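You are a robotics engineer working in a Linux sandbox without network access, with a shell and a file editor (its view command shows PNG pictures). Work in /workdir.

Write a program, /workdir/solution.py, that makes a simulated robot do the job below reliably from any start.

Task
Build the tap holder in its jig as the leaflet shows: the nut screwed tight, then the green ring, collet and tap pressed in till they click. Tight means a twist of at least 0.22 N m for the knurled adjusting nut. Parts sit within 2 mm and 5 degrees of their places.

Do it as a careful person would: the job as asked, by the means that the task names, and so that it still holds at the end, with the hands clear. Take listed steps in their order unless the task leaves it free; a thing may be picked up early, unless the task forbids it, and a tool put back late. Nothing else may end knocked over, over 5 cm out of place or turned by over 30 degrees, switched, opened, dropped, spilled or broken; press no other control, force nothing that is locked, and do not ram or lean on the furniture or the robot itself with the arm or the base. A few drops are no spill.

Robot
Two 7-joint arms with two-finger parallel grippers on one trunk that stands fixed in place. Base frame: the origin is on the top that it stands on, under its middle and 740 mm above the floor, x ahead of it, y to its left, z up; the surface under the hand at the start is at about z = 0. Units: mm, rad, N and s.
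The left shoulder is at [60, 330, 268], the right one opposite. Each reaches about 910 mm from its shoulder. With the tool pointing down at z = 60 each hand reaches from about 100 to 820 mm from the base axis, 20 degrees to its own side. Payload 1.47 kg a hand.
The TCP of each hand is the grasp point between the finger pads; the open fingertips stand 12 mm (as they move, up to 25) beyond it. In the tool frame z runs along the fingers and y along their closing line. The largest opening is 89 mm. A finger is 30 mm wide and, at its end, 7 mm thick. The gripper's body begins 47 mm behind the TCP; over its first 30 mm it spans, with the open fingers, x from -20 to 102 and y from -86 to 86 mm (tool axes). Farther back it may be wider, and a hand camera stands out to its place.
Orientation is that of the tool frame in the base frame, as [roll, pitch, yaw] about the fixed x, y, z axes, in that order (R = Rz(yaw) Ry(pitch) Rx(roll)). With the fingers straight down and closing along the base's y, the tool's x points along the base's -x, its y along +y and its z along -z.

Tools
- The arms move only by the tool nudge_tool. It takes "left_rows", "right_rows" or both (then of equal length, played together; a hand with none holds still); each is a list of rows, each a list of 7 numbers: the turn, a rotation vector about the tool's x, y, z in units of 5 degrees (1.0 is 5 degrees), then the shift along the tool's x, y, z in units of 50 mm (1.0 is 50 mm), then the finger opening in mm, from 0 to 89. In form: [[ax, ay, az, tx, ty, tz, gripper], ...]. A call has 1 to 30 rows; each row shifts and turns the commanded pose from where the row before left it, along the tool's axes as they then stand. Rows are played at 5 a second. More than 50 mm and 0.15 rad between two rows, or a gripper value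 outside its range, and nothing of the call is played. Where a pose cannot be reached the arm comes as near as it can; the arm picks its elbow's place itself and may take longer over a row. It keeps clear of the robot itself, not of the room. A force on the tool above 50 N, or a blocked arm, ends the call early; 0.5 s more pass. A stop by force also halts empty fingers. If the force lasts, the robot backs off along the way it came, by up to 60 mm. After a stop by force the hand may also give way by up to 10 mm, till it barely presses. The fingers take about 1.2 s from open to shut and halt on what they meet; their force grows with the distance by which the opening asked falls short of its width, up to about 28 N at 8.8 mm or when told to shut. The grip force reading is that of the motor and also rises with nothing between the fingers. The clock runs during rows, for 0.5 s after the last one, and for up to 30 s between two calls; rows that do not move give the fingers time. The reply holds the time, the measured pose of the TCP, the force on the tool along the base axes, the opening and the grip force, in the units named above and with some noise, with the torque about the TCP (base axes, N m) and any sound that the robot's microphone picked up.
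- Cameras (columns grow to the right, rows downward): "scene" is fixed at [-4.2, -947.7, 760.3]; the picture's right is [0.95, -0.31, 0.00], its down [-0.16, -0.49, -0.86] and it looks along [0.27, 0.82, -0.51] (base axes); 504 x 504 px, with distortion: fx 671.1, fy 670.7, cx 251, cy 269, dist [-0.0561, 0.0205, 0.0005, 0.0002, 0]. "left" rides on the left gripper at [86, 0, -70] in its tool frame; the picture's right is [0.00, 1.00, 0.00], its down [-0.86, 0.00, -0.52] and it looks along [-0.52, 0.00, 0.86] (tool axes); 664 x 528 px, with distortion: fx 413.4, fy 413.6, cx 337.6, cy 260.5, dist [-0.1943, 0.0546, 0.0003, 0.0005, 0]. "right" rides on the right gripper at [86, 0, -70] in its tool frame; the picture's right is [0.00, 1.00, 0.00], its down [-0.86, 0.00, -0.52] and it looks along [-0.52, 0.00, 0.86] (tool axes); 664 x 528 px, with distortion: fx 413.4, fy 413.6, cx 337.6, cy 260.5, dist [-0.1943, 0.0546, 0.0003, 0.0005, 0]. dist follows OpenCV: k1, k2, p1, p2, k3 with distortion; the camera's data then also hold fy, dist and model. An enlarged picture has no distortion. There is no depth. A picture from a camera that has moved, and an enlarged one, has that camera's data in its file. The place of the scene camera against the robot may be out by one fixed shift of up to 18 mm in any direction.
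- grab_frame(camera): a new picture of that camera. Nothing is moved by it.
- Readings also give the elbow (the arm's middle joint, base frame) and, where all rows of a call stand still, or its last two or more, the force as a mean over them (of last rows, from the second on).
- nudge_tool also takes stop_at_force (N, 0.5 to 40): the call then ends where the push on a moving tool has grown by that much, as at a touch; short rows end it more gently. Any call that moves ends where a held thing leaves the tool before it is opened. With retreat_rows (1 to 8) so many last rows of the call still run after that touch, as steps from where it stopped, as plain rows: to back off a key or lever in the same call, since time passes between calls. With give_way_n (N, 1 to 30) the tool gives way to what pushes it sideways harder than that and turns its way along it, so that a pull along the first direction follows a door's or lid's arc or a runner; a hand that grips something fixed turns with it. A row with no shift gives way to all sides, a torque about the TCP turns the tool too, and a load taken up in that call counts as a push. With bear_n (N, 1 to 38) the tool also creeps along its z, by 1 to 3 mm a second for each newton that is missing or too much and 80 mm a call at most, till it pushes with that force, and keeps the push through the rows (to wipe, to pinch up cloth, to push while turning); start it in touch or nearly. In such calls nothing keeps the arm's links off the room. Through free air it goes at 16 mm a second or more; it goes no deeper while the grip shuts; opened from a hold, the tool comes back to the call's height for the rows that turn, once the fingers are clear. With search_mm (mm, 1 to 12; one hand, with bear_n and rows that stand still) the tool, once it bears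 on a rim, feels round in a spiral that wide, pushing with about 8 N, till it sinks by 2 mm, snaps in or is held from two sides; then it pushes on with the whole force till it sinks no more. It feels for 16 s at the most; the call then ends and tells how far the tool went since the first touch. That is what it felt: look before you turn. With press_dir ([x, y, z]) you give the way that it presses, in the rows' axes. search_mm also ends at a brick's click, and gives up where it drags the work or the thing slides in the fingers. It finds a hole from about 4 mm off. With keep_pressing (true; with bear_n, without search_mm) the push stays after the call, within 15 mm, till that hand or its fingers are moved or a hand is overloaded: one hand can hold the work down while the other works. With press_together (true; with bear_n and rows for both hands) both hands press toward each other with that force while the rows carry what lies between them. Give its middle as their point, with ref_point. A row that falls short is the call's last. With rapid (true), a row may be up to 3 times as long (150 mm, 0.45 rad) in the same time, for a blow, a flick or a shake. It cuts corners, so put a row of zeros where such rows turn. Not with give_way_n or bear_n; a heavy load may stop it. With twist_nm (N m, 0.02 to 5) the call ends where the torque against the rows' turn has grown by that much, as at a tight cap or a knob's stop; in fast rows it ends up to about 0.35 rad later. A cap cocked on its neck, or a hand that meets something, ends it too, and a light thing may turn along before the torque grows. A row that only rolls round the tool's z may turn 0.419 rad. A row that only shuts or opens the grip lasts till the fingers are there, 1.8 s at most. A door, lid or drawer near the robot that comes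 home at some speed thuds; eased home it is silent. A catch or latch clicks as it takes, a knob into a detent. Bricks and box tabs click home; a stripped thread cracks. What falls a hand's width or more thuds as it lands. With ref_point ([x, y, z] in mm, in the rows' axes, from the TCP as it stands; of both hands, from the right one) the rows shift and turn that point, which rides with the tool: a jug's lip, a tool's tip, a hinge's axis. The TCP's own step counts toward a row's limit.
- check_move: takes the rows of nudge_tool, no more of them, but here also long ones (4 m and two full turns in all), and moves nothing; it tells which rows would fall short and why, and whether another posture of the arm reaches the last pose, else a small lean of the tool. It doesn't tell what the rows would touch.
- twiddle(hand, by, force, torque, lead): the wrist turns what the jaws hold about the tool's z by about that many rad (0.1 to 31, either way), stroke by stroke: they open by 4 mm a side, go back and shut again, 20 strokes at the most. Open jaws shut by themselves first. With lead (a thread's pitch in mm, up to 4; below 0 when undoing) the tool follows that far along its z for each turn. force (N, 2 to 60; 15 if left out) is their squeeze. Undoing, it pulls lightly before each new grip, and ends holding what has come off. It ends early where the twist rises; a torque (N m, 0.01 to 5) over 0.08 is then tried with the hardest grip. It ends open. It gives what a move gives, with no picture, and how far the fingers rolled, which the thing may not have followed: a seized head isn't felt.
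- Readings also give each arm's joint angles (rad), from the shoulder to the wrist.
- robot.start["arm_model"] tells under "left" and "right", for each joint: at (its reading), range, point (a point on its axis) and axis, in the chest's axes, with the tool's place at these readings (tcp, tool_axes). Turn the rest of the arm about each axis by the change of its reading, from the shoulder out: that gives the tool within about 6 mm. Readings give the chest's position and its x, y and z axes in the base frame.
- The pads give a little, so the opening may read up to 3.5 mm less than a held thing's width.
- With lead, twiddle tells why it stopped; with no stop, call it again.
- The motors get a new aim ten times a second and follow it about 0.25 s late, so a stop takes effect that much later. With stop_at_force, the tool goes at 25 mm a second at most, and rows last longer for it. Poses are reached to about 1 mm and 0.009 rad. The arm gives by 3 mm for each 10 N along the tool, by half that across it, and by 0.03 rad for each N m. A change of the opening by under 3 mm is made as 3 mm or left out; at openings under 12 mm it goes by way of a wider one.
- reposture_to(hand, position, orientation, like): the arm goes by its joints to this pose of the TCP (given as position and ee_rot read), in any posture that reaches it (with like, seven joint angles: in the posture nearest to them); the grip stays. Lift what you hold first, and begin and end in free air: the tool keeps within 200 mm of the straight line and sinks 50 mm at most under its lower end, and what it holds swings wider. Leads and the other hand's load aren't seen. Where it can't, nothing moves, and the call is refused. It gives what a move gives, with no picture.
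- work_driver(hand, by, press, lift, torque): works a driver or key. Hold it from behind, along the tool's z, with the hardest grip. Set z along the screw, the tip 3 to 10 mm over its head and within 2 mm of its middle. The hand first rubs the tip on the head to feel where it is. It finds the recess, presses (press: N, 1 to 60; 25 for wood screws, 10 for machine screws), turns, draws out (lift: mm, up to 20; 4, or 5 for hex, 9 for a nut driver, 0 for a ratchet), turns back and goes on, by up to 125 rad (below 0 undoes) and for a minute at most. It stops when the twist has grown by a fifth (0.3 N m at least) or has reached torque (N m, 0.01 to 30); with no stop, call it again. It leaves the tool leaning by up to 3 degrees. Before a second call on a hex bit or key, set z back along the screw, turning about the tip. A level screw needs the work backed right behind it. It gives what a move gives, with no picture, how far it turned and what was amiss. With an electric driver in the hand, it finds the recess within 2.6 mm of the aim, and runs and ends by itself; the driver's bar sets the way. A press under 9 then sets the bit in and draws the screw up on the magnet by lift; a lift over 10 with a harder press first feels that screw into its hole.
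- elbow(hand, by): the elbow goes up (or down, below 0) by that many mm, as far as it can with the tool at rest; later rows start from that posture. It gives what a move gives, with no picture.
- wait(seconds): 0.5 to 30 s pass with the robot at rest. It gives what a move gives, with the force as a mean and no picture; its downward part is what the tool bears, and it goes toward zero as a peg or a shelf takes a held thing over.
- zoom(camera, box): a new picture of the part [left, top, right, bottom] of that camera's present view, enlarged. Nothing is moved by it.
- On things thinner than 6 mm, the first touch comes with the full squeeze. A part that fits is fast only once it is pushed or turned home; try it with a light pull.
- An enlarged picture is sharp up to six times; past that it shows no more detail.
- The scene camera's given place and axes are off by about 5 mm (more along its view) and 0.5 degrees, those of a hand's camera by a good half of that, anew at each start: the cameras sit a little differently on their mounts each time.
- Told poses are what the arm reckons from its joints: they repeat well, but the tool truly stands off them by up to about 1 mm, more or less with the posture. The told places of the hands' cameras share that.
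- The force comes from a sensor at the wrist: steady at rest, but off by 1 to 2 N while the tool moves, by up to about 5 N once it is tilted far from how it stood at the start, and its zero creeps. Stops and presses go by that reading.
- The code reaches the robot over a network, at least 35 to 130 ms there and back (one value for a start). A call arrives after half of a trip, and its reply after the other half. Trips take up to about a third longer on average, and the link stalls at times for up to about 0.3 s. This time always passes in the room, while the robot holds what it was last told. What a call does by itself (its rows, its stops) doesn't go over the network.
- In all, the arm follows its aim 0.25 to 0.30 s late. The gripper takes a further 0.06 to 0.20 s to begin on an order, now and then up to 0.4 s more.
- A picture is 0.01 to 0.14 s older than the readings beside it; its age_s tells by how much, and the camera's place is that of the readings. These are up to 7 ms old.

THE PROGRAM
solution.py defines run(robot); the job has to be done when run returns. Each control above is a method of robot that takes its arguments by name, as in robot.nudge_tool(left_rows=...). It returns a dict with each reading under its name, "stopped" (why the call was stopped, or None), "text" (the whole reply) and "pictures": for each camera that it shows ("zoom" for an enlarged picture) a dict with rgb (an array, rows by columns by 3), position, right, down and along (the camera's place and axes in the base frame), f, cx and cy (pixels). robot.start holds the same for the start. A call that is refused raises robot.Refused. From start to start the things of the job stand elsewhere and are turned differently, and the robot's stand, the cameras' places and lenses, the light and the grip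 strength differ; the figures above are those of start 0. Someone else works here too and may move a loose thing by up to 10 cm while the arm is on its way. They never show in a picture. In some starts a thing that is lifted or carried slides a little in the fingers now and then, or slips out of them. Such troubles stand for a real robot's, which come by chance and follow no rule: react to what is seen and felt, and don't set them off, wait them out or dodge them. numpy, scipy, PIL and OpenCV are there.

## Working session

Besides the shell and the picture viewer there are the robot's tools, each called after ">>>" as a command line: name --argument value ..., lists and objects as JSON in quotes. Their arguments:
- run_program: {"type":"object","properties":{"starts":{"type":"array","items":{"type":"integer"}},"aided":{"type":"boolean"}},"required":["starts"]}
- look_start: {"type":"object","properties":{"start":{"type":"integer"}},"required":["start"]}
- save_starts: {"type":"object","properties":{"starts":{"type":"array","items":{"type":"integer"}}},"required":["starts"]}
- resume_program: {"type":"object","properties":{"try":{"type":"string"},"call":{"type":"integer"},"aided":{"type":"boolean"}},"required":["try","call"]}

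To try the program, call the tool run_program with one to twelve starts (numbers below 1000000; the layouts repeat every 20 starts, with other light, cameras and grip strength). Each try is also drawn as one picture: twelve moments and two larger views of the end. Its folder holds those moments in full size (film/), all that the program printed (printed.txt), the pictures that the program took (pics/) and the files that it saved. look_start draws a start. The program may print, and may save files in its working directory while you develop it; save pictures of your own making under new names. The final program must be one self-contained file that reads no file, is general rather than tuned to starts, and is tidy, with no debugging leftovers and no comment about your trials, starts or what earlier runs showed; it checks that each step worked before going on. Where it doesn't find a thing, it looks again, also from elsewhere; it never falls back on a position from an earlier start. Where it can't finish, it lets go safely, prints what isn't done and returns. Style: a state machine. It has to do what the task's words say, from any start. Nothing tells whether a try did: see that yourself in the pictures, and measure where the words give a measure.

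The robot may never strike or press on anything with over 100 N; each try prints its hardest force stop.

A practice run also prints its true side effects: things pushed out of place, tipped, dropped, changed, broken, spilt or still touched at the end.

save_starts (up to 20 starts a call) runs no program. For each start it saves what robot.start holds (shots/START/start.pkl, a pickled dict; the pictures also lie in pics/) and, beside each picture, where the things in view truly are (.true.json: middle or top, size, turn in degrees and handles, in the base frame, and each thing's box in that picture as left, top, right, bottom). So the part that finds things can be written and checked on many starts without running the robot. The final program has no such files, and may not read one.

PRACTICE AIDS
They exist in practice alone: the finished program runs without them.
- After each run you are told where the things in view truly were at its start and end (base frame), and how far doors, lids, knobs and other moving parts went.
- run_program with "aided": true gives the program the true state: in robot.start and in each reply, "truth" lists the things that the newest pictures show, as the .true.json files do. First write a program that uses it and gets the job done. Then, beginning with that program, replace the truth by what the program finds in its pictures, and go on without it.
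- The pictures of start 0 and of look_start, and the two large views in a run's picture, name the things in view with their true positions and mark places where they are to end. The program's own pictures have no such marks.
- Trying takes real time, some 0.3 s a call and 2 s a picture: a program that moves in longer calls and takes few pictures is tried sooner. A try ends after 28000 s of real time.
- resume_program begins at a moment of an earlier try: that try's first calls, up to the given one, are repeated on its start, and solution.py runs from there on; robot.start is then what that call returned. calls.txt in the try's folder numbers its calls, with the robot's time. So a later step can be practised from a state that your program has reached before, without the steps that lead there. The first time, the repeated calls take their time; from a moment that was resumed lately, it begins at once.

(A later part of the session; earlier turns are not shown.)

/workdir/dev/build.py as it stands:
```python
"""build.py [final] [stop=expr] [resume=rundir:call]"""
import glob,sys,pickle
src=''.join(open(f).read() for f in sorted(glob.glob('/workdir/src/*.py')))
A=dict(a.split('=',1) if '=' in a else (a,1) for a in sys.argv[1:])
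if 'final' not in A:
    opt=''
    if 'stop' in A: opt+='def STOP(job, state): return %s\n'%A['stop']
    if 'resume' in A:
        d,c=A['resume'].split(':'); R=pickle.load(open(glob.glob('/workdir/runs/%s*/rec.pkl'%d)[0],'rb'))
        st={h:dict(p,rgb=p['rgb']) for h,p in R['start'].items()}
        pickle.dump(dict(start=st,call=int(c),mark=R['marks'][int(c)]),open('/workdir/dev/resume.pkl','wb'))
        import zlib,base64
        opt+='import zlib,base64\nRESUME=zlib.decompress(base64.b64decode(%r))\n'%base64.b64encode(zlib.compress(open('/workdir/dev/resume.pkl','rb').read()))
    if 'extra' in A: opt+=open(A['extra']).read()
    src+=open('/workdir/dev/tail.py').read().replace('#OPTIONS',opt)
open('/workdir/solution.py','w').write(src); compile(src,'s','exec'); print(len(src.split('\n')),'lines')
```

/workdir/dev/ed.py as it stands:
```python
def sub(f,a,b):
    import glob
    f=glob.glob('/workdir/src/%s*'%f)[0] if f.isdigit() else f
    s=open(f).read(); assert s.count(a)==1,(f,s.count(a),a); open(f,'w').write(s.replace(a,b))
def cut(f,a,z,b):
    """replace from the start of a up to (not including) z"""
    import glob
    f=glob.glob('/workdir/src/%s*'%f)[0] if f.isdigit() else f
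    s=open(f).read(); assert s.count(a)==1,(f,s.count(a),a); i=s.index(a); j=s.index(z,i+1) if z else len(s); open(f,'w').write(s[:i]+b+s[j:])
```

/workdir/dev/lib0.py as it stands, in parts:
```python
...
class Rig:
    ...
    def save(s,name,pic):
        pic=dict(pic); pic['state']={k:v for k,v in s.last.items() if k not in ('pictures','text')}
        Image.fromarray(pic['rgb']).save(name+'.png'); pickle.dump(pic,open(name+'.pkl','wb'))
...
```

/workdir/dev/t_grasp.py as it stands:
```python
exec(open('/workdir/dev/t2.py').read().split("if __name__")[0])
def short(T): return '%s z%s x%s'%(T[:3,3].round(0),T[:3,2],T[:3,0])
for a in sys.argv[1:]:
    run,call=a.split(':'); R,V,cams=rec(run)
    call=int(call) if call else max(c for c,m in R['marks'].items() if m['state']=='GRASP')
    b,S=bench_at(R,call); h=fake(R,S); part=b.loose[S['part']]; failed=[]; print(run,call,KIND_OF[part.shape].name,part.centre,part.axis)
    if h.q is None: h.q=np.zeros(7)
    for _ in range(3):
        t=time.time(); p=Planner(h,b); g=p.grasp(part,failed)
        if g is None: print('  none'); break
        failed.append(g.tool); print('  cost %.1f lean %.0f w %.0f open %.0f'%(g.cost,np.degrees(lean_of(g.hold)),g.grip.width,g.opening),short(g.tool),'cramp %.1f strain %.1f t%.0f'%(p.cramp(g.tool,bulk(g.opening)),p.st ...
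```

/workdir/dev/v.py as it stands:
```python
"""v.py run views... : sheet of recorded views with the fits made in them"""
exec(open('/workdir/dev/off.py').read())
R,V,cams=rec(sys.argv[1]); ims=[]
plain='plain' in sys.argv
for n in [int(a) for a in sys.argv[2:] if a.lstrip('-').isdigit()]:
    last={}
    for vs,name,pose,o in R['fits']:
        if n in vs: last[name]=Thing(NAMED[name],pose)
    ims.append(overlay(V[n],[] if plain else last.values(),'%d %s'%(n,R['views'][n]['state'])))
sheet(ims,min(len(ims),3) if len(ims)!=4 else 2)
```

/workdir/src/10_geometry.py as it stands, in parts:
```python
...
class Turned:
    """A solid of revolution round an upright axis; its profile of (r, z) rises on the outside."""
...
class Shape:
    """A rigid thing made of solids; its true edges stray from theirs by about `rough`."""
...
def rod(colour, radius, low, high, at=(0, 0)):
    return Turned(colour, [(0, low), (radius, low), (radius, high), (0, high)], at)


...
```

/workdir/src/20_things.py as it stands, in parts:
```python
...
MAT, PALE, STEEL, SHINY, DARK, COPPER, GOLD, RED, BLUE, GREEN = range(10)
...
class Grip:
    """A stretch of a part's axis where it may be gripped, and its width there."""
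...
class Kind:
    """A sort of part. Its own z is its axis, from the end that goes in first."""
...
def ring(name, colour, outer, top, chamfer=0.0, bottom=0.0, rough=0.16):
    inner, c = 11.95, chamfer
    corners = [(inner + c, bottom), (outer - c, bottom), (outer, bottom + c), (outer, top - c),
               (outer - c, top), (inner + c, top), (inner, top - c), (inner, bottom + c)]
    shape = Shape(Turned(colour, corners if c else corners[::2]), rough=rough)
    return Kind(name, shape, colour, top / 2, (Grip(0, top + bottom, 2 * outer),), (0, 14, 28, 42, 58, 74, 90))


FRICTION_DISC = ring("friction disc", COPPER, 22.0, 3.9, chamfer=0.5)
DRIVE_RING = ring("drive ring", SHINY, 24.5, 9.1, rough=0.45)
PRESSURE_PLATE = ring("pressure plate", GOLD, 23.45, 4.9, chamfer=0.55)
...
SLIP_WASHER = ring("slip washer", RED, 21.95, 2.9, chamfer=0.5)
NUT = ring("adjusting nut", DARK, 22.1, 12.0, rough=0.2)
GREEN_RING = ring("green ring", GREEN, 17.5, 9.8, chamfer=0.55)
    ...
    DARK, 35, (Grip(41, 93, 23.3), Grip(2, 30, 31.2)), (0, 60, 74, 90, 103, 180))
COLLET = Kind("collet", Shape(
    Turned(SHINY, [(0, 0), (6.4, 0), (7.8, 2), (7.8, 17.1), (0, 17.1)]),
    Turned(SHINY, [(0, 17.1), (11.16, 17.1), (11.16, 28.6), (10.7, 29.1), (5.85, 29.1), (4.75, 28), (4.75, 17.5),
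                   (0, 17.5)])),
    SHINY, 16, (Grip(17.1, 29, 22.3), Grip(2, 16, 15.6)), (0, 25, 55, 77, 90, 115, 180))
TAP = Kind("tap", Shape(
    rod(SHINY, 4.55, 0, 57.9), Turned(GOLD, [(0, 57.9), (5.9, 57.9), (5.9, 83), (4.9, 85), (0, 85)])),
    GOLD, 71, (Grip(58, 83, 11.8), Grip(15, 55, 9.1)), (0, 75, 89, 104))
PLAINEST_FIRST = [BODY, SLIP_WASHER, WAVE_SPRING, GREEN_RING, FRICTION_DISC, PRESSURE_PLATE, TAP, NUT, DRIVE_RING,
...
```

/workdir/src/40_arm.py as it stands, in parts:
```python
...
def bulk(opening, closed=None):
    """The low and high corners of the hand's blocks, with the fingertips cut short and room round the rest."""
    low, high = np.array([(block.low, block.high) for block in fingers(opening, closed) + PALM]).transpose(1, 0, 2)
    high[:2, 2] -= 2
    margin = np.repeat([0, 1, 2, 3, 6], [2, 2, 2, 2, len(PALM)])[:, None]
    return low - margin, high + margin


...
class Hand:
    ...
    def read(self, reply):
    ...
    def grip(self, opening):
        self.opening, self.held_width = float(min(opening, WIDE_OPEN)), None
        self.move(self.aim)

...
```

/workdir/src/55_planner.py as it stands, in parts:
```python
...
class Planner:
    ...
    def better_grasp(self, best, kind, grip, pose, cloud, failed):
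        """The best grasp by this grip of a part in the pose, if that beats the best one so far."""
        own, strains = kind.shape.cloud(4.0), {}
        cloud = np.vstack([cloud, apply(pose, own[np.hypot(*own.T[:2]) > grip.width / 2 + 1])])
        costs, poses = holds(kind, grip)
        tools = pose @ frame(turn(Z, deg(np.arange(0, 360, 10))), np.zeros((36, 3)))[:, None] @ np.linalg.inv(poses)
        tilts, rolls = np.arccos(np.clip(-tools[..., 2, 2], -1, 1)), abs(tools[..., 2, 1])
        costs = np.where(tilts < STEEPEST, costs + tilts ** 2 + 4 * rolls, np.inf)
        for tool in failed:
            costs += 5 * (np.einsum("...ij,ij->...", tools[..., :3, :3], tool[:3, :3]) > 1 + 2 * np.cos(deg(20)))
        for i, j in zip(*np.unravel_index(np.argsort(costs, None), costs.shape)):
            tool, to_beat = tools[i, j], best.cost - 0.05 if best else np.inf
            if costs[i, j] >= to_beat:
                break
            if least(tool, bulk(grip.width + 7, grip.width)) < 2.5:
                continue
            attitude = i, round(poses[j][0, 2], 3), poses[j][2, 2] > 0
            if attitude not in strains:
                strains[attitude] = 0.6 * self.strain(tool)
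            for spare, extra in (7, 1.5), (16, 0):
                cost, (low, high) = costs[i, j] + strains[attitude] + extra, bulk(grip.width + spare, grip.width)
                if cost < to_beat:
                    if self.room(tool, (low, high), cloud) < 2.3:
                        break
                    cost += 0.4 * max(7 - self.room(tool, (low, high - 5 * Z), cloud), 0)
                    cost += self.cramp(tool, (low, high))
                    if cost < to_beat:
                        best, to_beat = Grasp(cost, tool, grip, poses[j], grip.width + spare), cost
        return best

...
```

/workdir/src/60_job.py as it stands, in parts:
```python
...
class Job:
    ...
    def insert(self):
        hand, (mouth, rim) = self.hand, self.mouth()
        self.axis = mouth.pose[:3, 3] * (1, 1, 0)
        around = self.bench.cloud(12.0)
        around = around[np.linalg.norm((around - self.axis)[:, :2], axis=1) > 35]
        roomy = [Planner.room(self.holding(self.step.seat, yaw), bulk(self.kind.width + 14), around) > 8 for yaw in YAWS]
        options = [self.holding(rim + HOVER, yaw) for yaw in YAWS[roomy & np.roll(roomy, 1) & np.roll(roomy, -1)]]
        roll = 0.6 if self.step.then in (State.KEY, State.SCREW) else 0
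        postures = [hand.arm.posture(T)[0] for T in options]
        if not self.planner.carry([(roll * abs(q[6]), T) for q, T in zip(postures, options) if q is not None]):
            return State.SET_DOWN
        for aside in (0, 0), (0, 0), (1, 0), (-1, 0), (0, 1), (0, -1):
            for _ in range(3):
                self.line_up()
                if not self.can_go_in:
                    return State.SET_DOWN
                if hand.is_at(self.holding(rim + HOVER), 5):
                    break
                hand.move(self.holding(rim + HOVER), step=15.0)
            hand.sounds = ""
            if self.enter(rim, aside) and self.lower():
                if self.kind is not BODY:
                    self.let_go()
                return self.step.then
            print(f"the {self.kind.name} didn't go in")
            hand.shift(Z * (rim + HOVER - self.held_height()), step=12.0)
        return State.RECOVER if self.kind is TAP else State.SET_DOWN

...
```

```bash
cd /workdir && cp -r src src_bak3 && python3 - <<'E'
exec(open('/workdir/dev/ed.py').read())
sub('55','''            for spare, extra in (7, 1.5), (16, 0):
                cost, (low, high) = costs[i, j] + strains[attitude] + extra, bulk(grip.width + spare, grip.width)
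                if cost < to_beat:
                    if self.room(tool, (low, high), cloud) < 2.3:
                        break
                    cost += 0.4 * max(7 - self.room(tool, (low, high - 5 * Z), cloud), 0)
''','''            for spare, extra in (5, 6), (7, 1.5), (16, 0):
                cost, (low, high) = costs[i, j] + strains[attitude] + extra, bulk(grip.width + spare, grip.width)
                if cost < to_beat:
                    room = self.room(tool, (low, high), cloud)
                    if room < 1.2:
                        break
                    cost += 8 * max(2.3 - room, 0) + 0.4 * max(7 - self.room(tool, (low, high - 5 * Z), cloud), 0)
''')
E
python3 dev/t_grasp.py 028_start80:616; cat dev/t2.py dev/t_scale.py dev/t_bias.py
```

```text
028_start80 616 collet [ 358.75 -202.54   21.11] [-0.99 -0.15  0.01]
  cost 29.4 lean 103 w 16 open 23 [ 380. -203.   41.] z[-0.26  0.13 -0.96] x[ 0.96  0.19 -0.23] cramp 0.0 strain 0.2 t13
  cost 29.6 lean 145 w 16 open 23 [ 378. -203.   42.] z[-0.83 -0.03 -0.56] x[-0.54 -0.23  0.81] cramp 0.0 strain 1.6 t13
  cost 30.4 lean 90 w 16 open 23 [ 374. -200.   44.] z[-0.01 -0.   -1.  ] x[-0.99 -0.15  0.01] cramp 0.0 strain 1.0 t13
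exec(open('/workdir/dev/off.py').read())
class H: pass
def fake(R,S,hand=None):
    h=H(); i=S['hand'] if hand is None else hand; n=('left','right')[i]; h.side=(1,-1)[i]; h.arm=Arm(R['model']['arm_model'][n],np.array(R['model']['chest position'])); h.aim=S['hands'][i]['aim']; h.q=h.arm.posture(h.aim)[0]; h.opening=89; h.width=22; return h
if __name__=='__main__':
  for run,call,kind in (('023_start40',88,BODY),('023_start47',102,BODY),('023_start46',537,COLLET)):
    R,V,cams=rec(run); b,S=bench_at(R,call); h=fake(R,S); p=Planner(h,b)
    o=p.resting_places(kind,S['hold']); print(run,len(o))
    for c,T in o[:14]: print(round(c,1),T[:3,3],T[:3,2],p.strain(shifted(T,Z*25)), p.room(shifted(T,Z*25),bulk(22),b.cloud(8.0)))
exec(open('/workdir/dev/off.py').read())
kind={k.name.split()[0]:k for k in PLAINEST_FIRST}[sys.argv[1]]
S=[]
for f in sorted(glob.glob('/workdir/runs/02[58]*/rec.pkl')):
    R,V,cams=rec(os.path.basename(os.path.dirname(f)))
    M=[m for c,m in R['marks'].items() if m['state']=='INSERT' and LEAFLET_STEPS[-m['steps']].kind is kind]
    n=[i for i,v in enumerate(R['views']) if v['state']=='INSERT '+kind.name]
    if M and n: S.append((V[n[0]],M[0]['hold']))
def mk(kr,kz): return Shape(*(Turned(s.colour,s.profile*(kr,kz)) for s in kind.shape.solids),rough=kind.shape.rough)
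for kr,kz in eval(sys.argv[2]):
    sh=mk(kr,kz); o=[]
    for v,hold in S:
        t=align([v],sh,v.tool@hold,[2.5,0.7,2.5,0.005,0.1,0.005],2.5,v.tool[:3,:3]); h=np.linalg.inv(v.tool)@t.pose
        o.append(np.r_[(h-hold)[:3,3],np.degrees((h-hold)[0,2]),t.outline])
    o=np.array(o); print(kr,kz,len(o),np.median(o,0),1.48*np.median(abs(o-np.median(o,0)),0))
import re,glob,sys,numpy as np,collections
np.set_printoptions(precision=2,suppress=True)
D=collections.defaultdict(list); F=collections.Counter(); N=collections.Counter()
for f in [g for a in sys.argv[1:] for g in sorted(glob.glob('/workdir/runs/%s*/log.txt'%a))]:
    kind=None; first=False
    for l in open(f):
        m=re.match(r'== (\w+) (.*) call',l)
        if m:
            first=m[1]=='INSERT'; kind=m[2]; N[kind]+=first
        if "didn't go in" in l: F[kind]+=1
        if l.startswith('    hold') and first:
            v=[np.array(x.split(),float) for x in re.findall(r'\[([^\]]*)\]',l)]; first=False
            if abs(v[3][0])<.5: D[kind].append(np.r_[v[0]-v[2],np.degrees(v[1][0]-v[3][0])])
for k,v in D.items():
    v=np.array(v); print('%-15s n%2d'%(k,len(v)),'median',np.median(v,0),'mad',1.48*np.median(abs(v-np.median(v,0)),0),'fails %d/%d'%(F[k],N[k]))
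```

```bash
cd /workdir && python3 - <<'E'
exec(open('/workdir/dev/ed.py').read())
sub('20','ring("drive ring", SHINY, 24.5,','ring("drive ring", SHINY, 24.4,')
sub('20','ring("adjusting nut", DARK, 22.1,','ring("adjusting nut", DARK, 21.97,')
cut('20','COLLET = Kind(','PLAINEST_FIRST','''COLLET = Kind("collet", Shape(
    Turned(SHINY, [(0, 0), (6.3, 0), (7.68, 2), (7.68, 17), (0, 17)]),
    Turned(SHINY, [(0, 17), (11, 17), (11, 28.5), (10.5, 29), (5.8, 29), (4.7, 27.9), (4.7, 17.5), (0, 17.5)])),
    SHINY, 16, (Grip(17, 29, 22.0), Grip(2, 16, 15.4)), (0, 25, 55, 77, 90, 115, 180))
TAP = Kind("tap", Shape(
    rod(SHINY, 4.5, 0, 57.9), Turned(GOLD, [(0, 57.9), (5.85, 57.9), (5.85, 83), (4.85, 85), (0, 85)])),
    GOLD, 71, (Grip(58, 83, 11.7), Grip(15, 55, 9.0)), (0, 75, 89, 104))
''')
sub('60','for aside in (0, 0), (0, 0), (1, 0), (-1, 0), (0, 1), (0, -1):','for aside in (0, 0), (0, 0), (-1, 0), (1, 0), (0, 1), (0, -1):')
E
python3 dev/t_bias.py 025 028; for k in collet adjusting drive tap; do python3 dev/t_scale.py $k "[(1,1)]" & done; wait
```

```text
holder body     n18 median [-0.17  0.    0.14  0.  ] mad [0.56 0.3  0.47 0.  ] fails 0/18
friction disc   n29 median [-0.34  0.03  0.16  0.  ] mad [0.4  0.18 0.34 0.  ] fails 1/30
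drive ring      n14 median [-0.52  0.06  0.58 -0.57] mad [0.37 0.12 0.58 0.85] fails 0/14
pressure plate  n14 median [ 0.02  0.05 -0.03  0.  ] mad [0.15 0.21 0.17 0.  ] fails 0/14
wave spring     n27 median [-0.33  0.09  0.2   1.15] mad [0.36 0.22 0.27 0.  ] fails 0/27
slip washer     n13 median [0.01 0.06 0.09 0.  ] mad [0.21 0.37 0.21 0.  ] fails 0/13
adjusting nut   n13 median [-0.58  0.18  0.39  0.  ] mad [0.27 0.16 0.19 0.  ] fails 2/13
green ring      n13 median [-0.39  0.17  0.26  0.57] mad [0.33 0.12 0.58 0.  ] fails 1/13
collet          n10 median [-1.25  0.08  0.9   1.15] mad [0.38 0.23 0.41 0.  ] fails 8/10
tap             n10 median [-0.89  0.07  0.22  0.57] mad [0.26 0.35 0.75 0.  ] fails 0/10
1 1 13 [-0.29  0.16  0.15  0.18  0.66] [0.19 0.17 0.17 0.22 0.05]
1 1 14 [-0.33  0.05  0.44 -0.58  0.64] [0.42 0.12 0.52 0.58 0.06]
1 1 10 [-0.64  0.07 -0.15  0.55  0.65] [0.37 0.34 0.79 0.1  0.09]
1 1 10 [-0.59  0.09 -0.15  1.37  0.71] [0.29 0.23 0.39 0.24 0.07]
```

```bash
cd /workdir && nproc && free -g | head -2 && python3 dev/build.py stop="job.tries>7"
```

```text
2
               total        used        free      shared  buff/cache   available
Mem:               3           0           2           0           0           3
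1931 lines
```

>>> run_program --starts '[100,101,103,104,106,109,110,111]' --aided true

```text
start 100: the program ran to its end; ended at 1189 s after 768 calls; force stops 0; side effects: none; picture: runs/030_start100/film.png
truly, at the start (base frame, mm): holder body middle [489.0, 120.0, 24.0], turned 89.0 degrees; friction disc middle [293.0, 355.0, 22.0], turned -83.0 degrees; drive ring middle [227.0, 270.0, 25.0], turned -83.0 degrees; friction disc middle [218.0, 346.0, 22.0], turned -83.0 degrees; pressure plate middle [297.0, -139.0, 23.0], turned -111.0 degrees; wave spring middle [302.0, 279.0, 23.0], turned -83.0 degrees; wave spring middle [271.0, -210.0, 23.0], turned -111.0 degrees; slip washer middle [311.0, 204.0, 22.0], turned -83.0 degrees; knurled adjusting nut middle [324.0, -68.0, 26.0], turned -111.0 degrees; size ring middle [294.0, 59.0, 11.0], turned 108.0 degrees; tap collet middle [358.0, -205.0, 21.0], turned 9.0 degrees; machine tap middle [342.0, -237.0, 53.0], turned -111.0 degrees; leaflet middle [596.0, 279.0, 133.0], turned -78.0 degrees; ring board middle [265.0, 275.0, 13.0], turned -83.0 degrees; fittings board middle [333.0, -153.0, 16.0], turned -111.0 degrees
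truly, at the end (base frame, mm): holder body middle [350.0, 100.0, 63.0], turned 91.0 degrees; friction disc middle [350.0, 100.0, 55.0], turned -55.0 degrees; drive ring middle [350.0, 100.0, 61.0], turned -55.0 degrees; friction disc middle [350.0, 100.0, 68.0], turned -84.0 degrees; pressure plate middle [351.0, 100.0, 72.0], turned -82.0 degrees; wave spring middle [350.0, 100.0, 77.0], turned -52.0 degrees; wave spring middle [351.0, 100.0, 82.0], turned -82.0 degrees; slip washer middle [351.0, 100.0, 86.0], turned -55.0 degrees; knurled adjusting nut middle [350.0, 100.0, 94.0], turned 172.0 degrees; size ring middle [350.0, 100.0, 106.0], turned 110.0 degrees; tap collet middle [350.0, 100.0, 109.0], turned 110.0 degrees; machine tap middle [350.0, 100.0, 140.0], turned -82.0 degrees
the holder body isn't where it seemed to be
the holder body isn't where it seemed to be
the tap holder is built

start 101: the program ran to its end; ended at 1023 s after 626 calls; force stops 0; side effects: none; picture: runs/030_start101/film.png
truly, at the start (base frame, mm): holder body middle [217.0, -25.0, 48.0], turned -139.0 degrees; friction disc middle [329.0, 234.0, 22.0], turned -79.0 degrees; drive ring middle [269.0, 145.0, 25.0], turned -79.0 degrees; friction disc middle [254.0, 219.0, 22.0], turned -79.0 degrees; pressure plate middle [327.0, -231.0, 23.0], turned -89.0 degrees; wave spring middle [343.0, 159.0, 23.0], turned -79.0 degrees; wave spring middle [328.0, -307.0, 23.0], turned -89.0 degrees; slip washer middle [358.0, 85.0, 22.0], turned -79.0 degrees; knurled adjusting nut middle [326.0, -156.0, 26.0], turned -89.0 degrees; size ring middle [352.0, -403.0, 5.0], turned -80.0 degrees; machine tap middle [404.0, -306.0, 53.0], turned -89.0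 degrees; leaflet middle [616.0, -5.0, 133.0], turned -90.0 degrees; ring board middle [306.0, 152.0, 13.0], turned -79.0 degrees; fittings board middle [365.0, -231.0, 16.0], turned -89.0 degrees
truly, at the end (base frame, mm): holder body middle [350.0, -50.0, 63.0], turned -89.0 degrees; friction disc middle [350.0, -50.0, 55.0], turned -107.0 degrees; drive ring middle [350.0, -50.0, 61.0], turned -50.0 degrees; pressure plate middle [351.0, -49.0, 72.0], turned -31.0 degrees; wave spring middle [350.0, -50.0, 77.0], turned -107.0 degrees; wave spring middle [351.0, -49.0, 82.0], turned -62.0 degrees; slip washer middle [351.0, -50.0, 86.0], turned -107.0 degrees; knurled adjusting nut middle [350.0, -50.0, 94.0], turned -128.0 degrees; size ring middle [350.0, -50.0, 106.0], turned -52.0 degrees; tap collet middle [350.0, -50.0, 109.0], turned 88.0 degrees; machine tap middle [350.0, -50.0, 140.0], turned -117.0 degrees
the tap holder is built

start 103: the program ran to its end; ended at 988 s after 624 calls; force stops 0; side effects: none; picture: runs/030_start103/film.png
truly, at the start (base frame, mm): holder body middle [168.0, 168.0, 48.0], turned -26.0 degrees; friction disc middle [431.0, 375.0, 22.0], turned -90.0 degrees; drive ring middle [355.0, 299.0, 25.0], turned -90.0 degrees; friction disc middle [355.0, 375.0, 22.0], turned -90.0 degrees; pressure plate middle [231.0, -191.0, 23.0], turned -75.0 degrees; wave spring middle [431.0, 299.0, 23.0], turned -90.0 degrees; wave spring middle [251.0, -264.0, 23.0], turned -75.0 degrees; slip washer middle [430.0, 223.0, 22.0], turned -90.0 degrees; knurled adjusting nut middle [212.0, -117.0, 26.0], turned -75.0 degrees; size ring middle [227.0, 47.0, 5.0], turned -85.0 degrees; tap collet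 middle [256.0, -72.0, 21.0], turned 151.0 degrees; machine tap middle [324.0, -245.0, 53.0], turned -75.0 degrees; ring board middle [393.0, 299.0, 13.0], turned -90.0 degrees; leaflet middle [635.0, 170.0, 133.0], turned -77.0 degrees; fittings board middle [268.0, -181.0, 16.0], turned -75.0 degrees
truly, at the end (base frame, mm): holder body middle [350.0, 50.0, 63.0], turned -89.0 degrees; friction disc middle [351.0, 50.0, 68.0], turned -62.0 degrees; drive ring middle [350.0, 49.0, 61.0], turned -62.0 degrees; friction disc middle [350.0, 50.0, 55.0], turned -62.0 degrees; pressure plate middle [350.0, 50.0, 72.0], turned -47.0 degrees; wave spring middle [350.0, 49.0, 77.0], turned -62.0 degrees; wave spring middle [351.0, 50.0, 82.0], turned -47.0 degrees; slip washer middle [350.0, 50.0, 86.0], turned -62.0 degrees; knurled adjusting nut middle [350.0, 50.0, 94.0], turned -61.0 degrees; size ring middle [350.0, 50.0, 106.0], turned -113.0 degrees; tap collet middle [350.0, 50.0, 109.0], turned 162.0 degrees; machine tap middle [350.0, 50.0, 140.0], turned -79.0 degrees
the tap holder is built

start 104: the program ran to its end; ended at 1022 s after 653 calls; force stops 0; side effects: none; picture: runs/030_start104/film.png
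truly, at the start (base frame, mm): holder body middle [202.0, 169.0, 48.0], turned -51.0 degrees; friction disc middle [423.0, 257.0, 22.0], turned -88.0 degrees; drive ring middle [350.0, 179.0, 25.0], turned -88.0 degrees; friction disc middle [347.0, 254.0, 22.0], turned -88.0 degrees; pressure plate middle [302.0, -215.0, 23.0], turned -90.0 degrees; wave spring middle [426.0, 181.0, 23.0], turned -88.0 degrees; wave spring middle [302.0, -291.0, 23.0], turned -90.0 degrees; slip washer middle [429.0, 105.0, 22.0], turned -88.0 degrees; knurled adjusting nut middle [302.0, -139.0, 26.0], turned -90.0 degrees; size ring middle [486.0, -238.0, 5.0], turned 75.0 degrees; tap collet middle [233.0, -242.0, 11.0], turned -27.0 degrees; machine tap middle [378.0, -291.0, 53.0], turned -90.0 degrees; ring board middle [388.0, 180.0, 13.0], turned -88.0 degrees; leaflet middle [610.0, 63.0, 133.0], turned -84.0 degrees; fittings board middle [340.0, -215.0, 16.0], turned -90.0 degrees
truly, at the end (base frame, mm): holder body middle [350.0, 0.0, 63.0], turned -89.0 degrees; friction disc middle [350.0, 0.0, 68.0], turned -59.0 degrees; drive ring middle [350.0, 0.0, 61.0], turned -59.0 degrees; friction disc middle [350.0, 0.0, 55.0], turned -62.0 degrees; pressure plate middle [351.0, 0.0, 72.0], turned -62.0 degrees; wave spring middle [350.0, 0.0, 77.0], turned -115.0 degrees; wave spring middle [350.0, 1.0, 82.0], turned -63.0 degrees; slip washer middle [350.0, 0.0, 86.0], turned -116.0 degrees; knurled adjusting nut middle [350.0, 0.0, 94.0], turned 156.0 degrees; size ring middle [350.0, 0.0, 106.0], turned 103.0 degrees; tap collet middle [233.0, -242.0, 11.0], turned -27.0 degrees; machine tap middle [378.0, -291.0, 53.0], turned -90.0 degrees; fittings board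 middle [340.0, -215.0, 16.0], turned -90.0 degrees
insert: the part left the fingers
the adjusting nut isn't where it seemed to be
the collet seems to have moved
the collet seems to have moved
the collet seems to have moved
the collet seems to have moved
the collet seems to have moved
the collet seems to have moved
the collet seems to have moved

start 106: the program ran to its end; ended at 1040 s after 693 calls; force stops 0; side effects: none; picture: runs/030_start106/film.png
truly, at the start (base frame, mm): holder body middle [398.0, 121.0, 48.0], turned -120.0 degrees; friction disc middle [278.0, 205.0, 22.0], turned -110.0 degrees; drive ring middle [180.0, 160.0, 25.0], turned -110.0 degrees; friction disc middle [206.0, 231.0, 22.0], turned -110.0 degrees; pressure plate middle [208.0, -203.0, 23.0], turned -88.0 degrees; wave spring middle [252.0, 134.0, 23.0], turned -110.0 degrees; wave spring middle [211.0, -279.0, 23.0], turned -88.0 degrees; slip washer middle [226.0, 62.0, 22.0], turned -110.0 degrees; knurled adjusting nut middle [205.0, -127.0, 26.0], turned -88.0 degrees; size ring middle [447.0, -195.0, 5.0], turned 46.0 degrees; tap collet middle [263.0, -45.0, 11.0], turned -118.0 degrees; machine tap middle [287.0, -276.0, 53.0], turned -88.0 degrees; leaflet middle [642.0, 107.0, 133.0], turned -99.0 degrees; ring board middle [216.0, 147.0, 13.0], turned -110.0 degrees; fittings board middle [246.0, -201.0, 16.0], turned -88.0 degrees
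truly, at the end (base frame, mm): holder body middle [350.0, 0.0, 63.0], turned -90.0 degrees; drive ring middle [351.0, 0.0, 61.0], turned -138.0 degrees; pressure plate middle [350.0, 1.0, 72.0], turned -115.0 degrees; wave spring middle [350.0, 0.0, 77.0], turned -81.0 degrees; wave spring middle [350.0, 0.0, 82.0], turned -59.0 degrees; slip washer middle [350.0, 0.0, 86.0], turned -138.0 degrees; knurled adjusting nut middle [350.0, 0.0, 94.0], turned 38.0 degrees; size ring middle [350.0, 0.0, 106.0], turned 47.0 degrees; tap collet middle [350.0, 0.0, 109.0], turned 100.0 degrees; machine tap middle [350.0, 0.0, 140.0], turned -60.0 degrees
the green ring didn't go in
the green ring didn't go in
the collet seems to have moved
the collet seems to have moved
the tap holder is built

start 109: the program ran to its end; ended at 964 s after 613 calls; force stops 0; side effects: none; picture: runs/030_start109/film.png
truly, at the start (base frame, mm): holder body middle [479.0, 278.0, 48.0], turned -81.0 degrees; friction disc middle [330.0, 194.0, 22.0], turned -77.0 degrees; drive ring middle [273.0, 103.0, 25.0], turned -77.0 degrees; friction disc middle [256.0, 177.0, 22.0], turned -77.0 degrees; pressure plate middle [229.0, -316.0, 23.0], turned -95.0 degrees; wave spring middle [347.0, 120.0, 23.0], turned -77.0 degrees; wave spring middle [222.0, -392.0, 23.0], turned -95.0 degrees; slip washer middle [365.0, 46.0, 22.0], turned -77.0 degrees; knurled adjusting nut middle [235.0, -241.0, 26.0], turned -95.0 degrees; size ring middle [218.0, -153.0, 5.0], turned -131.0 degrees; tap collet middle [437.0, -416.0, 11.0], turned 178.0 degrees; machine tap middle [298.0, -399.0, 53.0], turned -95.0 degrees; leaflet middle [573.0, 12.0, 133.0], turned -92.0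 degrees; ring board middle [310.0, 112.0, 13.0], turned -77.0 degrees; fittings board middle [266.0, -320.0, 16.0], turned -95.0 degrees
truly, at the end (base frame, mm): holder body middle [350.0, -100.0, 63.0], turned 91.0 degrees; friction disc middle [350.0, -100.0, 68.0], turned -48.0 degrees; drive ring middle [350.0, -100.0, 61.0], turned -106.0 degrees; friction disc middle [350.0, -100.0, 55.0], turned -49.0 degrees; pressure plate middle [350.0, -100.0, 72.0], turned -67.0 degrees; wave spring middle [350.0, -100.0, 77.0], turned -48.0 degrees; wave spring middle [350.0, -100.0, 82.0], turned -67.0 degrees; slip washer middle [350.0, -100.0, 86.0], turned -105.0 degrees; knurled adjusting nut middle [350.0, -100.0, 94.0], turned -140.0 degrees; size ring middle [350.0, -100.0, 106.0], turned -103.0 degrees; tap collet middle [350.0, -100.0, 109.0], turned -32.0 degrees; machine tap middle [350.0, -100.0, 140.0], turned -124.0 degrees
the tap holder is built

start 110: the program ran to its end; ended at 1081 s after 648 calls; force stops 0; side effects: none; picture: runs/030_start110/film.png
truly, at the start (base frame, mm): holder body middle [371.0, 359.0, 48.0], turned -82.0 degrees; friction disc middle [301.0, 257.0, 22.0], turned -99.0 degrees; drive ring middle [214.0, 194.0, 25.0], turned -99.0 degrees; friction disc middle [226.0, 269.0, 22.0], turned -99.0 degrees; pressure plate middle [274.0, -219.0, 23.0], turned -102.0 degrees; wave spring middle [289.0, 182.0, 23.0], turned -99.0 degrees; wave spring middle [259.0, -293.0, 23.0], turned -102.0 degrees; slip washer middle [277.0, 107.0, 22.0], turned -99.0 degrees; knurled adjusting nut middle [289.0, -144.0, 26.0], turned -102.0 degrees; size ring middle [228.0, -58.0, 5.0], turned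 -42.0 degrees; tap collet middle [233.0, -163.0, 11.0], turned -109.0 degrees; machine tap middle [333.0, -308.0, 53.0], turned -102.0 degrees; leaflet middle [609.0, 174.0, 133.0], turned -97.0 degrees; fittings board middle [311.0, -226.0, 16.0], turned -102.0 degrees; ring board middle [252.0, 188.0, 13.0], turned -99.0 degrees
truly, at the end (base frame, mm): holder body middle [350.0, 0.0, 63.0], turned -89.0 degrees; friction disc middle [350.0, 1.0, 55.0], turned -70.0 degrees; drive ring middle [351.0, 0.0, 61.0], turned -70.0 degrees; pressure plate middle [351.0, 1.0, 72.0], turned -73.0 degrees; wave spring middle [350.0, 1.0, 77.0], turned -72.0 degrees; wave spring middle [351.0, 1.0, 82.0], turned -74.0 degrees; slip washer middle [350.0, 0.0, 86.0], turned -71.0 degrees; knurled adjusting nut middle [350.0, 0.0, 94.0], turned -51.0 degrees; size ring middle [350.0, 0.0, 106.0], turned -73.0 degrees; tap collet middle [350.0, 0.0, 109.0], turned -44.0 degrees; machine tap middle [350.0, 0.0, 140.0], turned -73.0 degrees
the tap holder is built

start 111: the program ran to its end; ended at 971 s after 617 calls; force stops 0; side effects: none; picture: runs/030_start111/film.png
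truly, at the start (base frame, mm): holder body middle [366.0, 76.0, 48.0], turned -14.0 degrees; friction disc middle [400.0, 321.0, 22.0], turned -98.0 degrees; drive ring middle [314.0, 256.0, 25.0], turned -98.0 degrees; friction disc middle [324.0, 331.0, 22.0], turned -98.0 degrees; pressure plate middle [194.0, -188.0, 23.0], turned -69.0 degrees; wave spring middle [389.0, 245.0, 23.0], turned -98.0 degrees; wave spring middle [221.0, -259.0, 23.0], turned -69.0 degrees; slip washer middle [379.0, 170.0, 22.0], turned -98.0 degrees; knurled adjusting nut middle [167.0, -117.0, 26.0], turned -69.0 degrees; size ring middle [461.0, -112.0, 5.0], turned 70.0 degrees; tap collet middle [455.0, -53.0, 11.0], turned -105.0 degrees; machine tap middle [292.0, -233.0, 53.0], turned -69.0 degrees; fittings board middle [229.0, -175.0, 16.0], turned -69.0 degrees; ring board middle [352.0, 251.0, 13.0], turned -98.0 degrees; leaflet middle [648.0, 65.0, 133.0], turned -81.0 degrees
truly, at the end (base frame, mm): holder body middle [350.0, 0.0, 63.0], turned 90.0 degrees; friction disc middle [350.0, 0.0, 55.0], turned -66.0 degrees; drive ring middle [351.0, 0.0, 61.0], turned -126.0 degrees; friction disc middle [351.0, 0.0, 68.0], turned -99.0 degrees; pressure plate middle [350.0, 1.0, 72.0], turned -41.0 degrees; wave spring middle [350.0, 1.0, 77.0], turned -125.0 degrees; wave spring middle [350.0, 0.0, 82.0], turned -41.0 degrees; slip washer middle [350.0, 0.0, 86.0], turned -126.0 degrees; knurled adjusting nut middle [350.0, 0.0, 94.0], turned -24.0 degrees; size ring middle [350.0, 0.0, 106.0], turned 42.0 degrees; tap collet middle [350.0, 0.0, 109.0], turned -31.0 degrees; machine tap middle [350.0, 0.0, 140.0], turned -41.0 degrees
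the adjusting nut didn't go in
the tap holder is built
```

```bash
cd /workdir && f=runs/030_start104/log.txt; sed -n '/== FIND collet/,$p' $f | grep -v '#' | cut -c1-190 | head -42; echo; sed -n '/== FIND collet/,/== INSERT collet/p' runs/030_start106/log.txt | grep -v '#' | cut -c1-190 | head -50
```

```text
== FIND collet call 527 clock 879 tries 1 real 1202 cpu 91
    look 63 right
    look 64 right
      fit collet [ 233.3 -241.8   11.3] ax[-0.89  0.46  0.01] (0.62 0.49) moved [ 0.02 -0.01  0.06]
    make_out collet [ 233.3 -241.8   11.3] ax[-0.89  0.46  0.01] (0.62 0.49) t1.2
== GRASP collet call 538 clock 890 tries 1 real 1213 cpu 93
    grasp [ 229.3 -239.7   31.2] r[  0.   25.8 -27.6] lean 115 hold [-25.8   0.    9.8] open 38 w 22 cost 16.1 t0.3
    look 65 right
      fit collet [ 233.7 -242.2   10.6] ax[-0.88  0.47 -0.03] (0.41 0.36) moved [ 0.38 -0.37 -0.75]
  !! the collet seems to have moved
== FIND collet call 545 clock 898 tries 2 real 1221 cpu 93
    look 66 right
    look 67 right
      fit collet [ 232.9 -242.    10.8] ax[-0.89  0.46  0.02] (0.62 0.47) moved [ 0.01 -0.    0.02]
    make_out collet [ 232.9 -242.    10.8] ax[-0.89  0.46  0.02] (0.62 0.47) t1.0
== GRASP collet call 556 clock 910 tries 2 real 1234 cpu 95
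    grasp [ 229.  -239.9   30.6] r[  0.   25.9 -27.5] lean 115 hold [-25.8   0.    9.8] open 38 w 22 cost 16.1 t0.1
    look 68 right
      fit collet [ 233.9 -242.3   10. ] ax[-0.89  0.45 -0.04] (0.44 0.40) moved [ 0.98 -0.34 -0.81]
  !! the collet seems to have moved
== FIND collet call 563 clock 919 tries 3 real 1242 cpu 95
    look 69 right
    look 70 right
      fit collet [ 233.3 -241.8   11.2] ax[-0.89  0.46  0.01] (0.62 0.44) moved [ 0.01 -0.01  0.02]
    make_out collet [ 233.3 -241.8   11.2] ax[-0.89  0.46  0.01] (0.62 0.44) t1.0
== GRASP collet call 574 clock 931 tries 3 real 1254 cpu 96
    grasp [ 229.2 -239.7   31. ] r[  0.   25.7 -27.6] lean 115 hold [-25.8   0.    9.8] open 38 w 22 cost 16.1 t0.1
    look 71 right
      fit collet [ 233.7 -242.1   10.4] ax[-0.88  0.46 -0.04] (0.43 0.38) moved [ 0.44 -0.31 -0.72]
  !! the collet seems to have moved
== FIND collet call 581 clock 940 tries 4 real 1261 cpu 97
    look 72 right
    look 73 right
      fit collet [ 233.3 -241.8   11.2] ax[-0.89  0.46  0.01] (0.61 0.46) moved [-0.01 -0.01 -0.01]
    make_out collet [ 233.3 -241.8   11.2] ax[-0.89  0.46  0.01] (0.61 0.46) t1.0
== GRASP collet call 592 clock 951 tries 4 real 1272 cpu 98
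    grasp [ 229.3 -239.8   31.1] r[  0.   25.7 -27.5] lean 115 hold [-25.8   0.    9.8] open 38 w 22 cost 16.1 t0.1
    look 74 right
      fit collet [ 233.8 -242.3   10.1] ax[-0.89  0.46 -0.04] (0.42 0.39) moved [ 0.45 -0.45 -1.07]
  !! the collet seems to have moved
== FIND collet call 599 clock 960 tries 5 real 1279 cpu 99
    look 75 right

== FIND collet call 489 clock 807 tries 1 real 1152 cpu 85
    look 58 right
    look 59 right
      fit collet [262.7 -46.2  10.7] ax[-0.89  0.46  0.01] (0.60 0.47) moved [ 0.03 -0.01  0.06]
    make_out collet [262.7 -46.2  10.7] ax[-0.89  0.46  0.01] (0.60 0.47) t1.7
== GRASP collet call 500 clock 817 tries 1 real 1163 cpu 87
    grasp [255.4 -42.4  30.3] r[  0.    0.6 -27.7] lean 90 hold [-23.    0.   19.5] open 38 w 22 cost 14.2 t0.3
    look 60 right
      fit collet [262.7 -46.2  10. ] ax[-0.89  0.46  0.03] (0.54 0.44) moved [-0.02  0.03 -0.74]
  !! the collet seems to have moved
== FIND collet call 507 clock 824 tries 2 real 1169 cpu 88
    look 61 right
    look 62 right
      fit collet [262.8 -46.4  10.3] ax[-0.88  0.47 -0.  ] (0.59 0.47) moved [ 0.   -0.01  0.03]
    make_out collet [262.8 -46.4  10.3] ax[-0.88  0.47 -0.  ] (0.59 0.47) t1.2
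== GRASP collet call 518 clock 834 tries 2 real 1180 cpu 90
    grasp [255.3 -42.5  29.8] r[  0.    0.1 152.2] lean 90 hold [23.   0.  19.5] open 38 w 22 cost 14.4 t0.1
    look 63 right
      fit collet [263.1 -46.6  10.8] ax[-0.89  0.46  0.  ] (0.55 0.54) moved [ 0.26 -0.19  0.5 ]
  !! the collet seems to have moved
== FIND collet call 525 clock 842 tries 3 real 1187 cpu 90
    look 64 right
    look 65 right
      fit collet [263.3 -45.6  12. ] ax[-0.88  0.47  0.01] (0.63 0.53) moved [-0.    0.   -0.01]
    make_out collet [263.3 -45.6  12. ] ax[-0.88  0.47  0.01] (0.63 0.53) t1.0
== GRASP collet call 536 clock 852 tries 3 real 1198 cpu 92
    grasp [255.9 -41.7  31.6] r[  0.   -0.3 152.1] lean 90 hold [23.   0.  19.5] open 38 w 22 cost 14.3 t0.1
    look 66 right
      fit collet [263.5 -46.   12.2] ax[-0.89  0.46  0.01] (0.56 0.53) moved [ 0.18 -0.37  0.2 ]
== SET_DOWN collet call 548 clock 867 tries 3 real 1216 cpu 92
    look 67 right
    hold [22.62 -0.22 20.39] [-1.  0.  0.] was [23.    0.   19.74] [-1.  0. -0.] [0.7  0.72 0.35 0.36 0.38]
    carry True t0.1
    look 68 right
    hold [22.88  0.47 20.18] [-1.    0.    0.01] was [22.62 -0.22 20.39] [-1.  0.  0.] [0.7  0.29 0.38 0.7  0.31]
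== FIND collet call 557 clock 879 tries 4 real 1234 cpu 93
    look 69 right
    look 70 right
      fit collet [ 429.2 -234.7   11.1] ax[0.   1.   0.02] (0.58 0.45) moved [-0.    0.01 -0.01]
    make_out collet [ 429.2 -234.7   11.1] ax[0.   1.   0.02] (0.58 0.45) t0.7
== GRASP collet call 568 clock 889 tries 4 real 1245 cpu 94
    grasp [ 429.3 -218.4   31.9] r[  0.  -33.8 -90.3] lean 55 hold [-13.8   0.   34.7] open 38 w 22 cost 10.8 t0.0
    look 71 right
      fit collet [ 428.9 -232.9   11.9] ax[-0.    1.    0.02] (0.70 0.43) moved [-0.3   1.88  0.74]
== SET_DOWN collet call 580 clock 902 tries 4 real 1258 cpu 94
    look 72 right
    hold [-13.4    0.36  34.49] [ 0.83 -0.   -0.56] was [-13.47   0.    34.24] [ 0.82  0.   -0.57] [0.76 0.65 0.61 0.28 0.62]
    carry True t0.1
    look 73 right
    hold [-14.04   0.49  35.2 ] [ 0.83 -0.01 -0.56] was [-13.4    0.36  34.49] [ 0.83 -0.   -0.56] [0.74 0.64 0.65 0.29 0.3 ]
```

```bash
cd /workdir && python3 dev/v.py 030_start104 63 64 65 plain && cp view/a.png view/b.png && python3 dev/v.py 030_start104 63 64 65 && python3 -c "
from PIL import Image
import numpy as np
a=np.array(Image.open('view/a.png'));b=np.array(Image.open('view/b.png'))
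Image.fromarray(np.vstack([b,a])).resize((1500,794)).save('view/a.png')"
```

```text
(no output)
```

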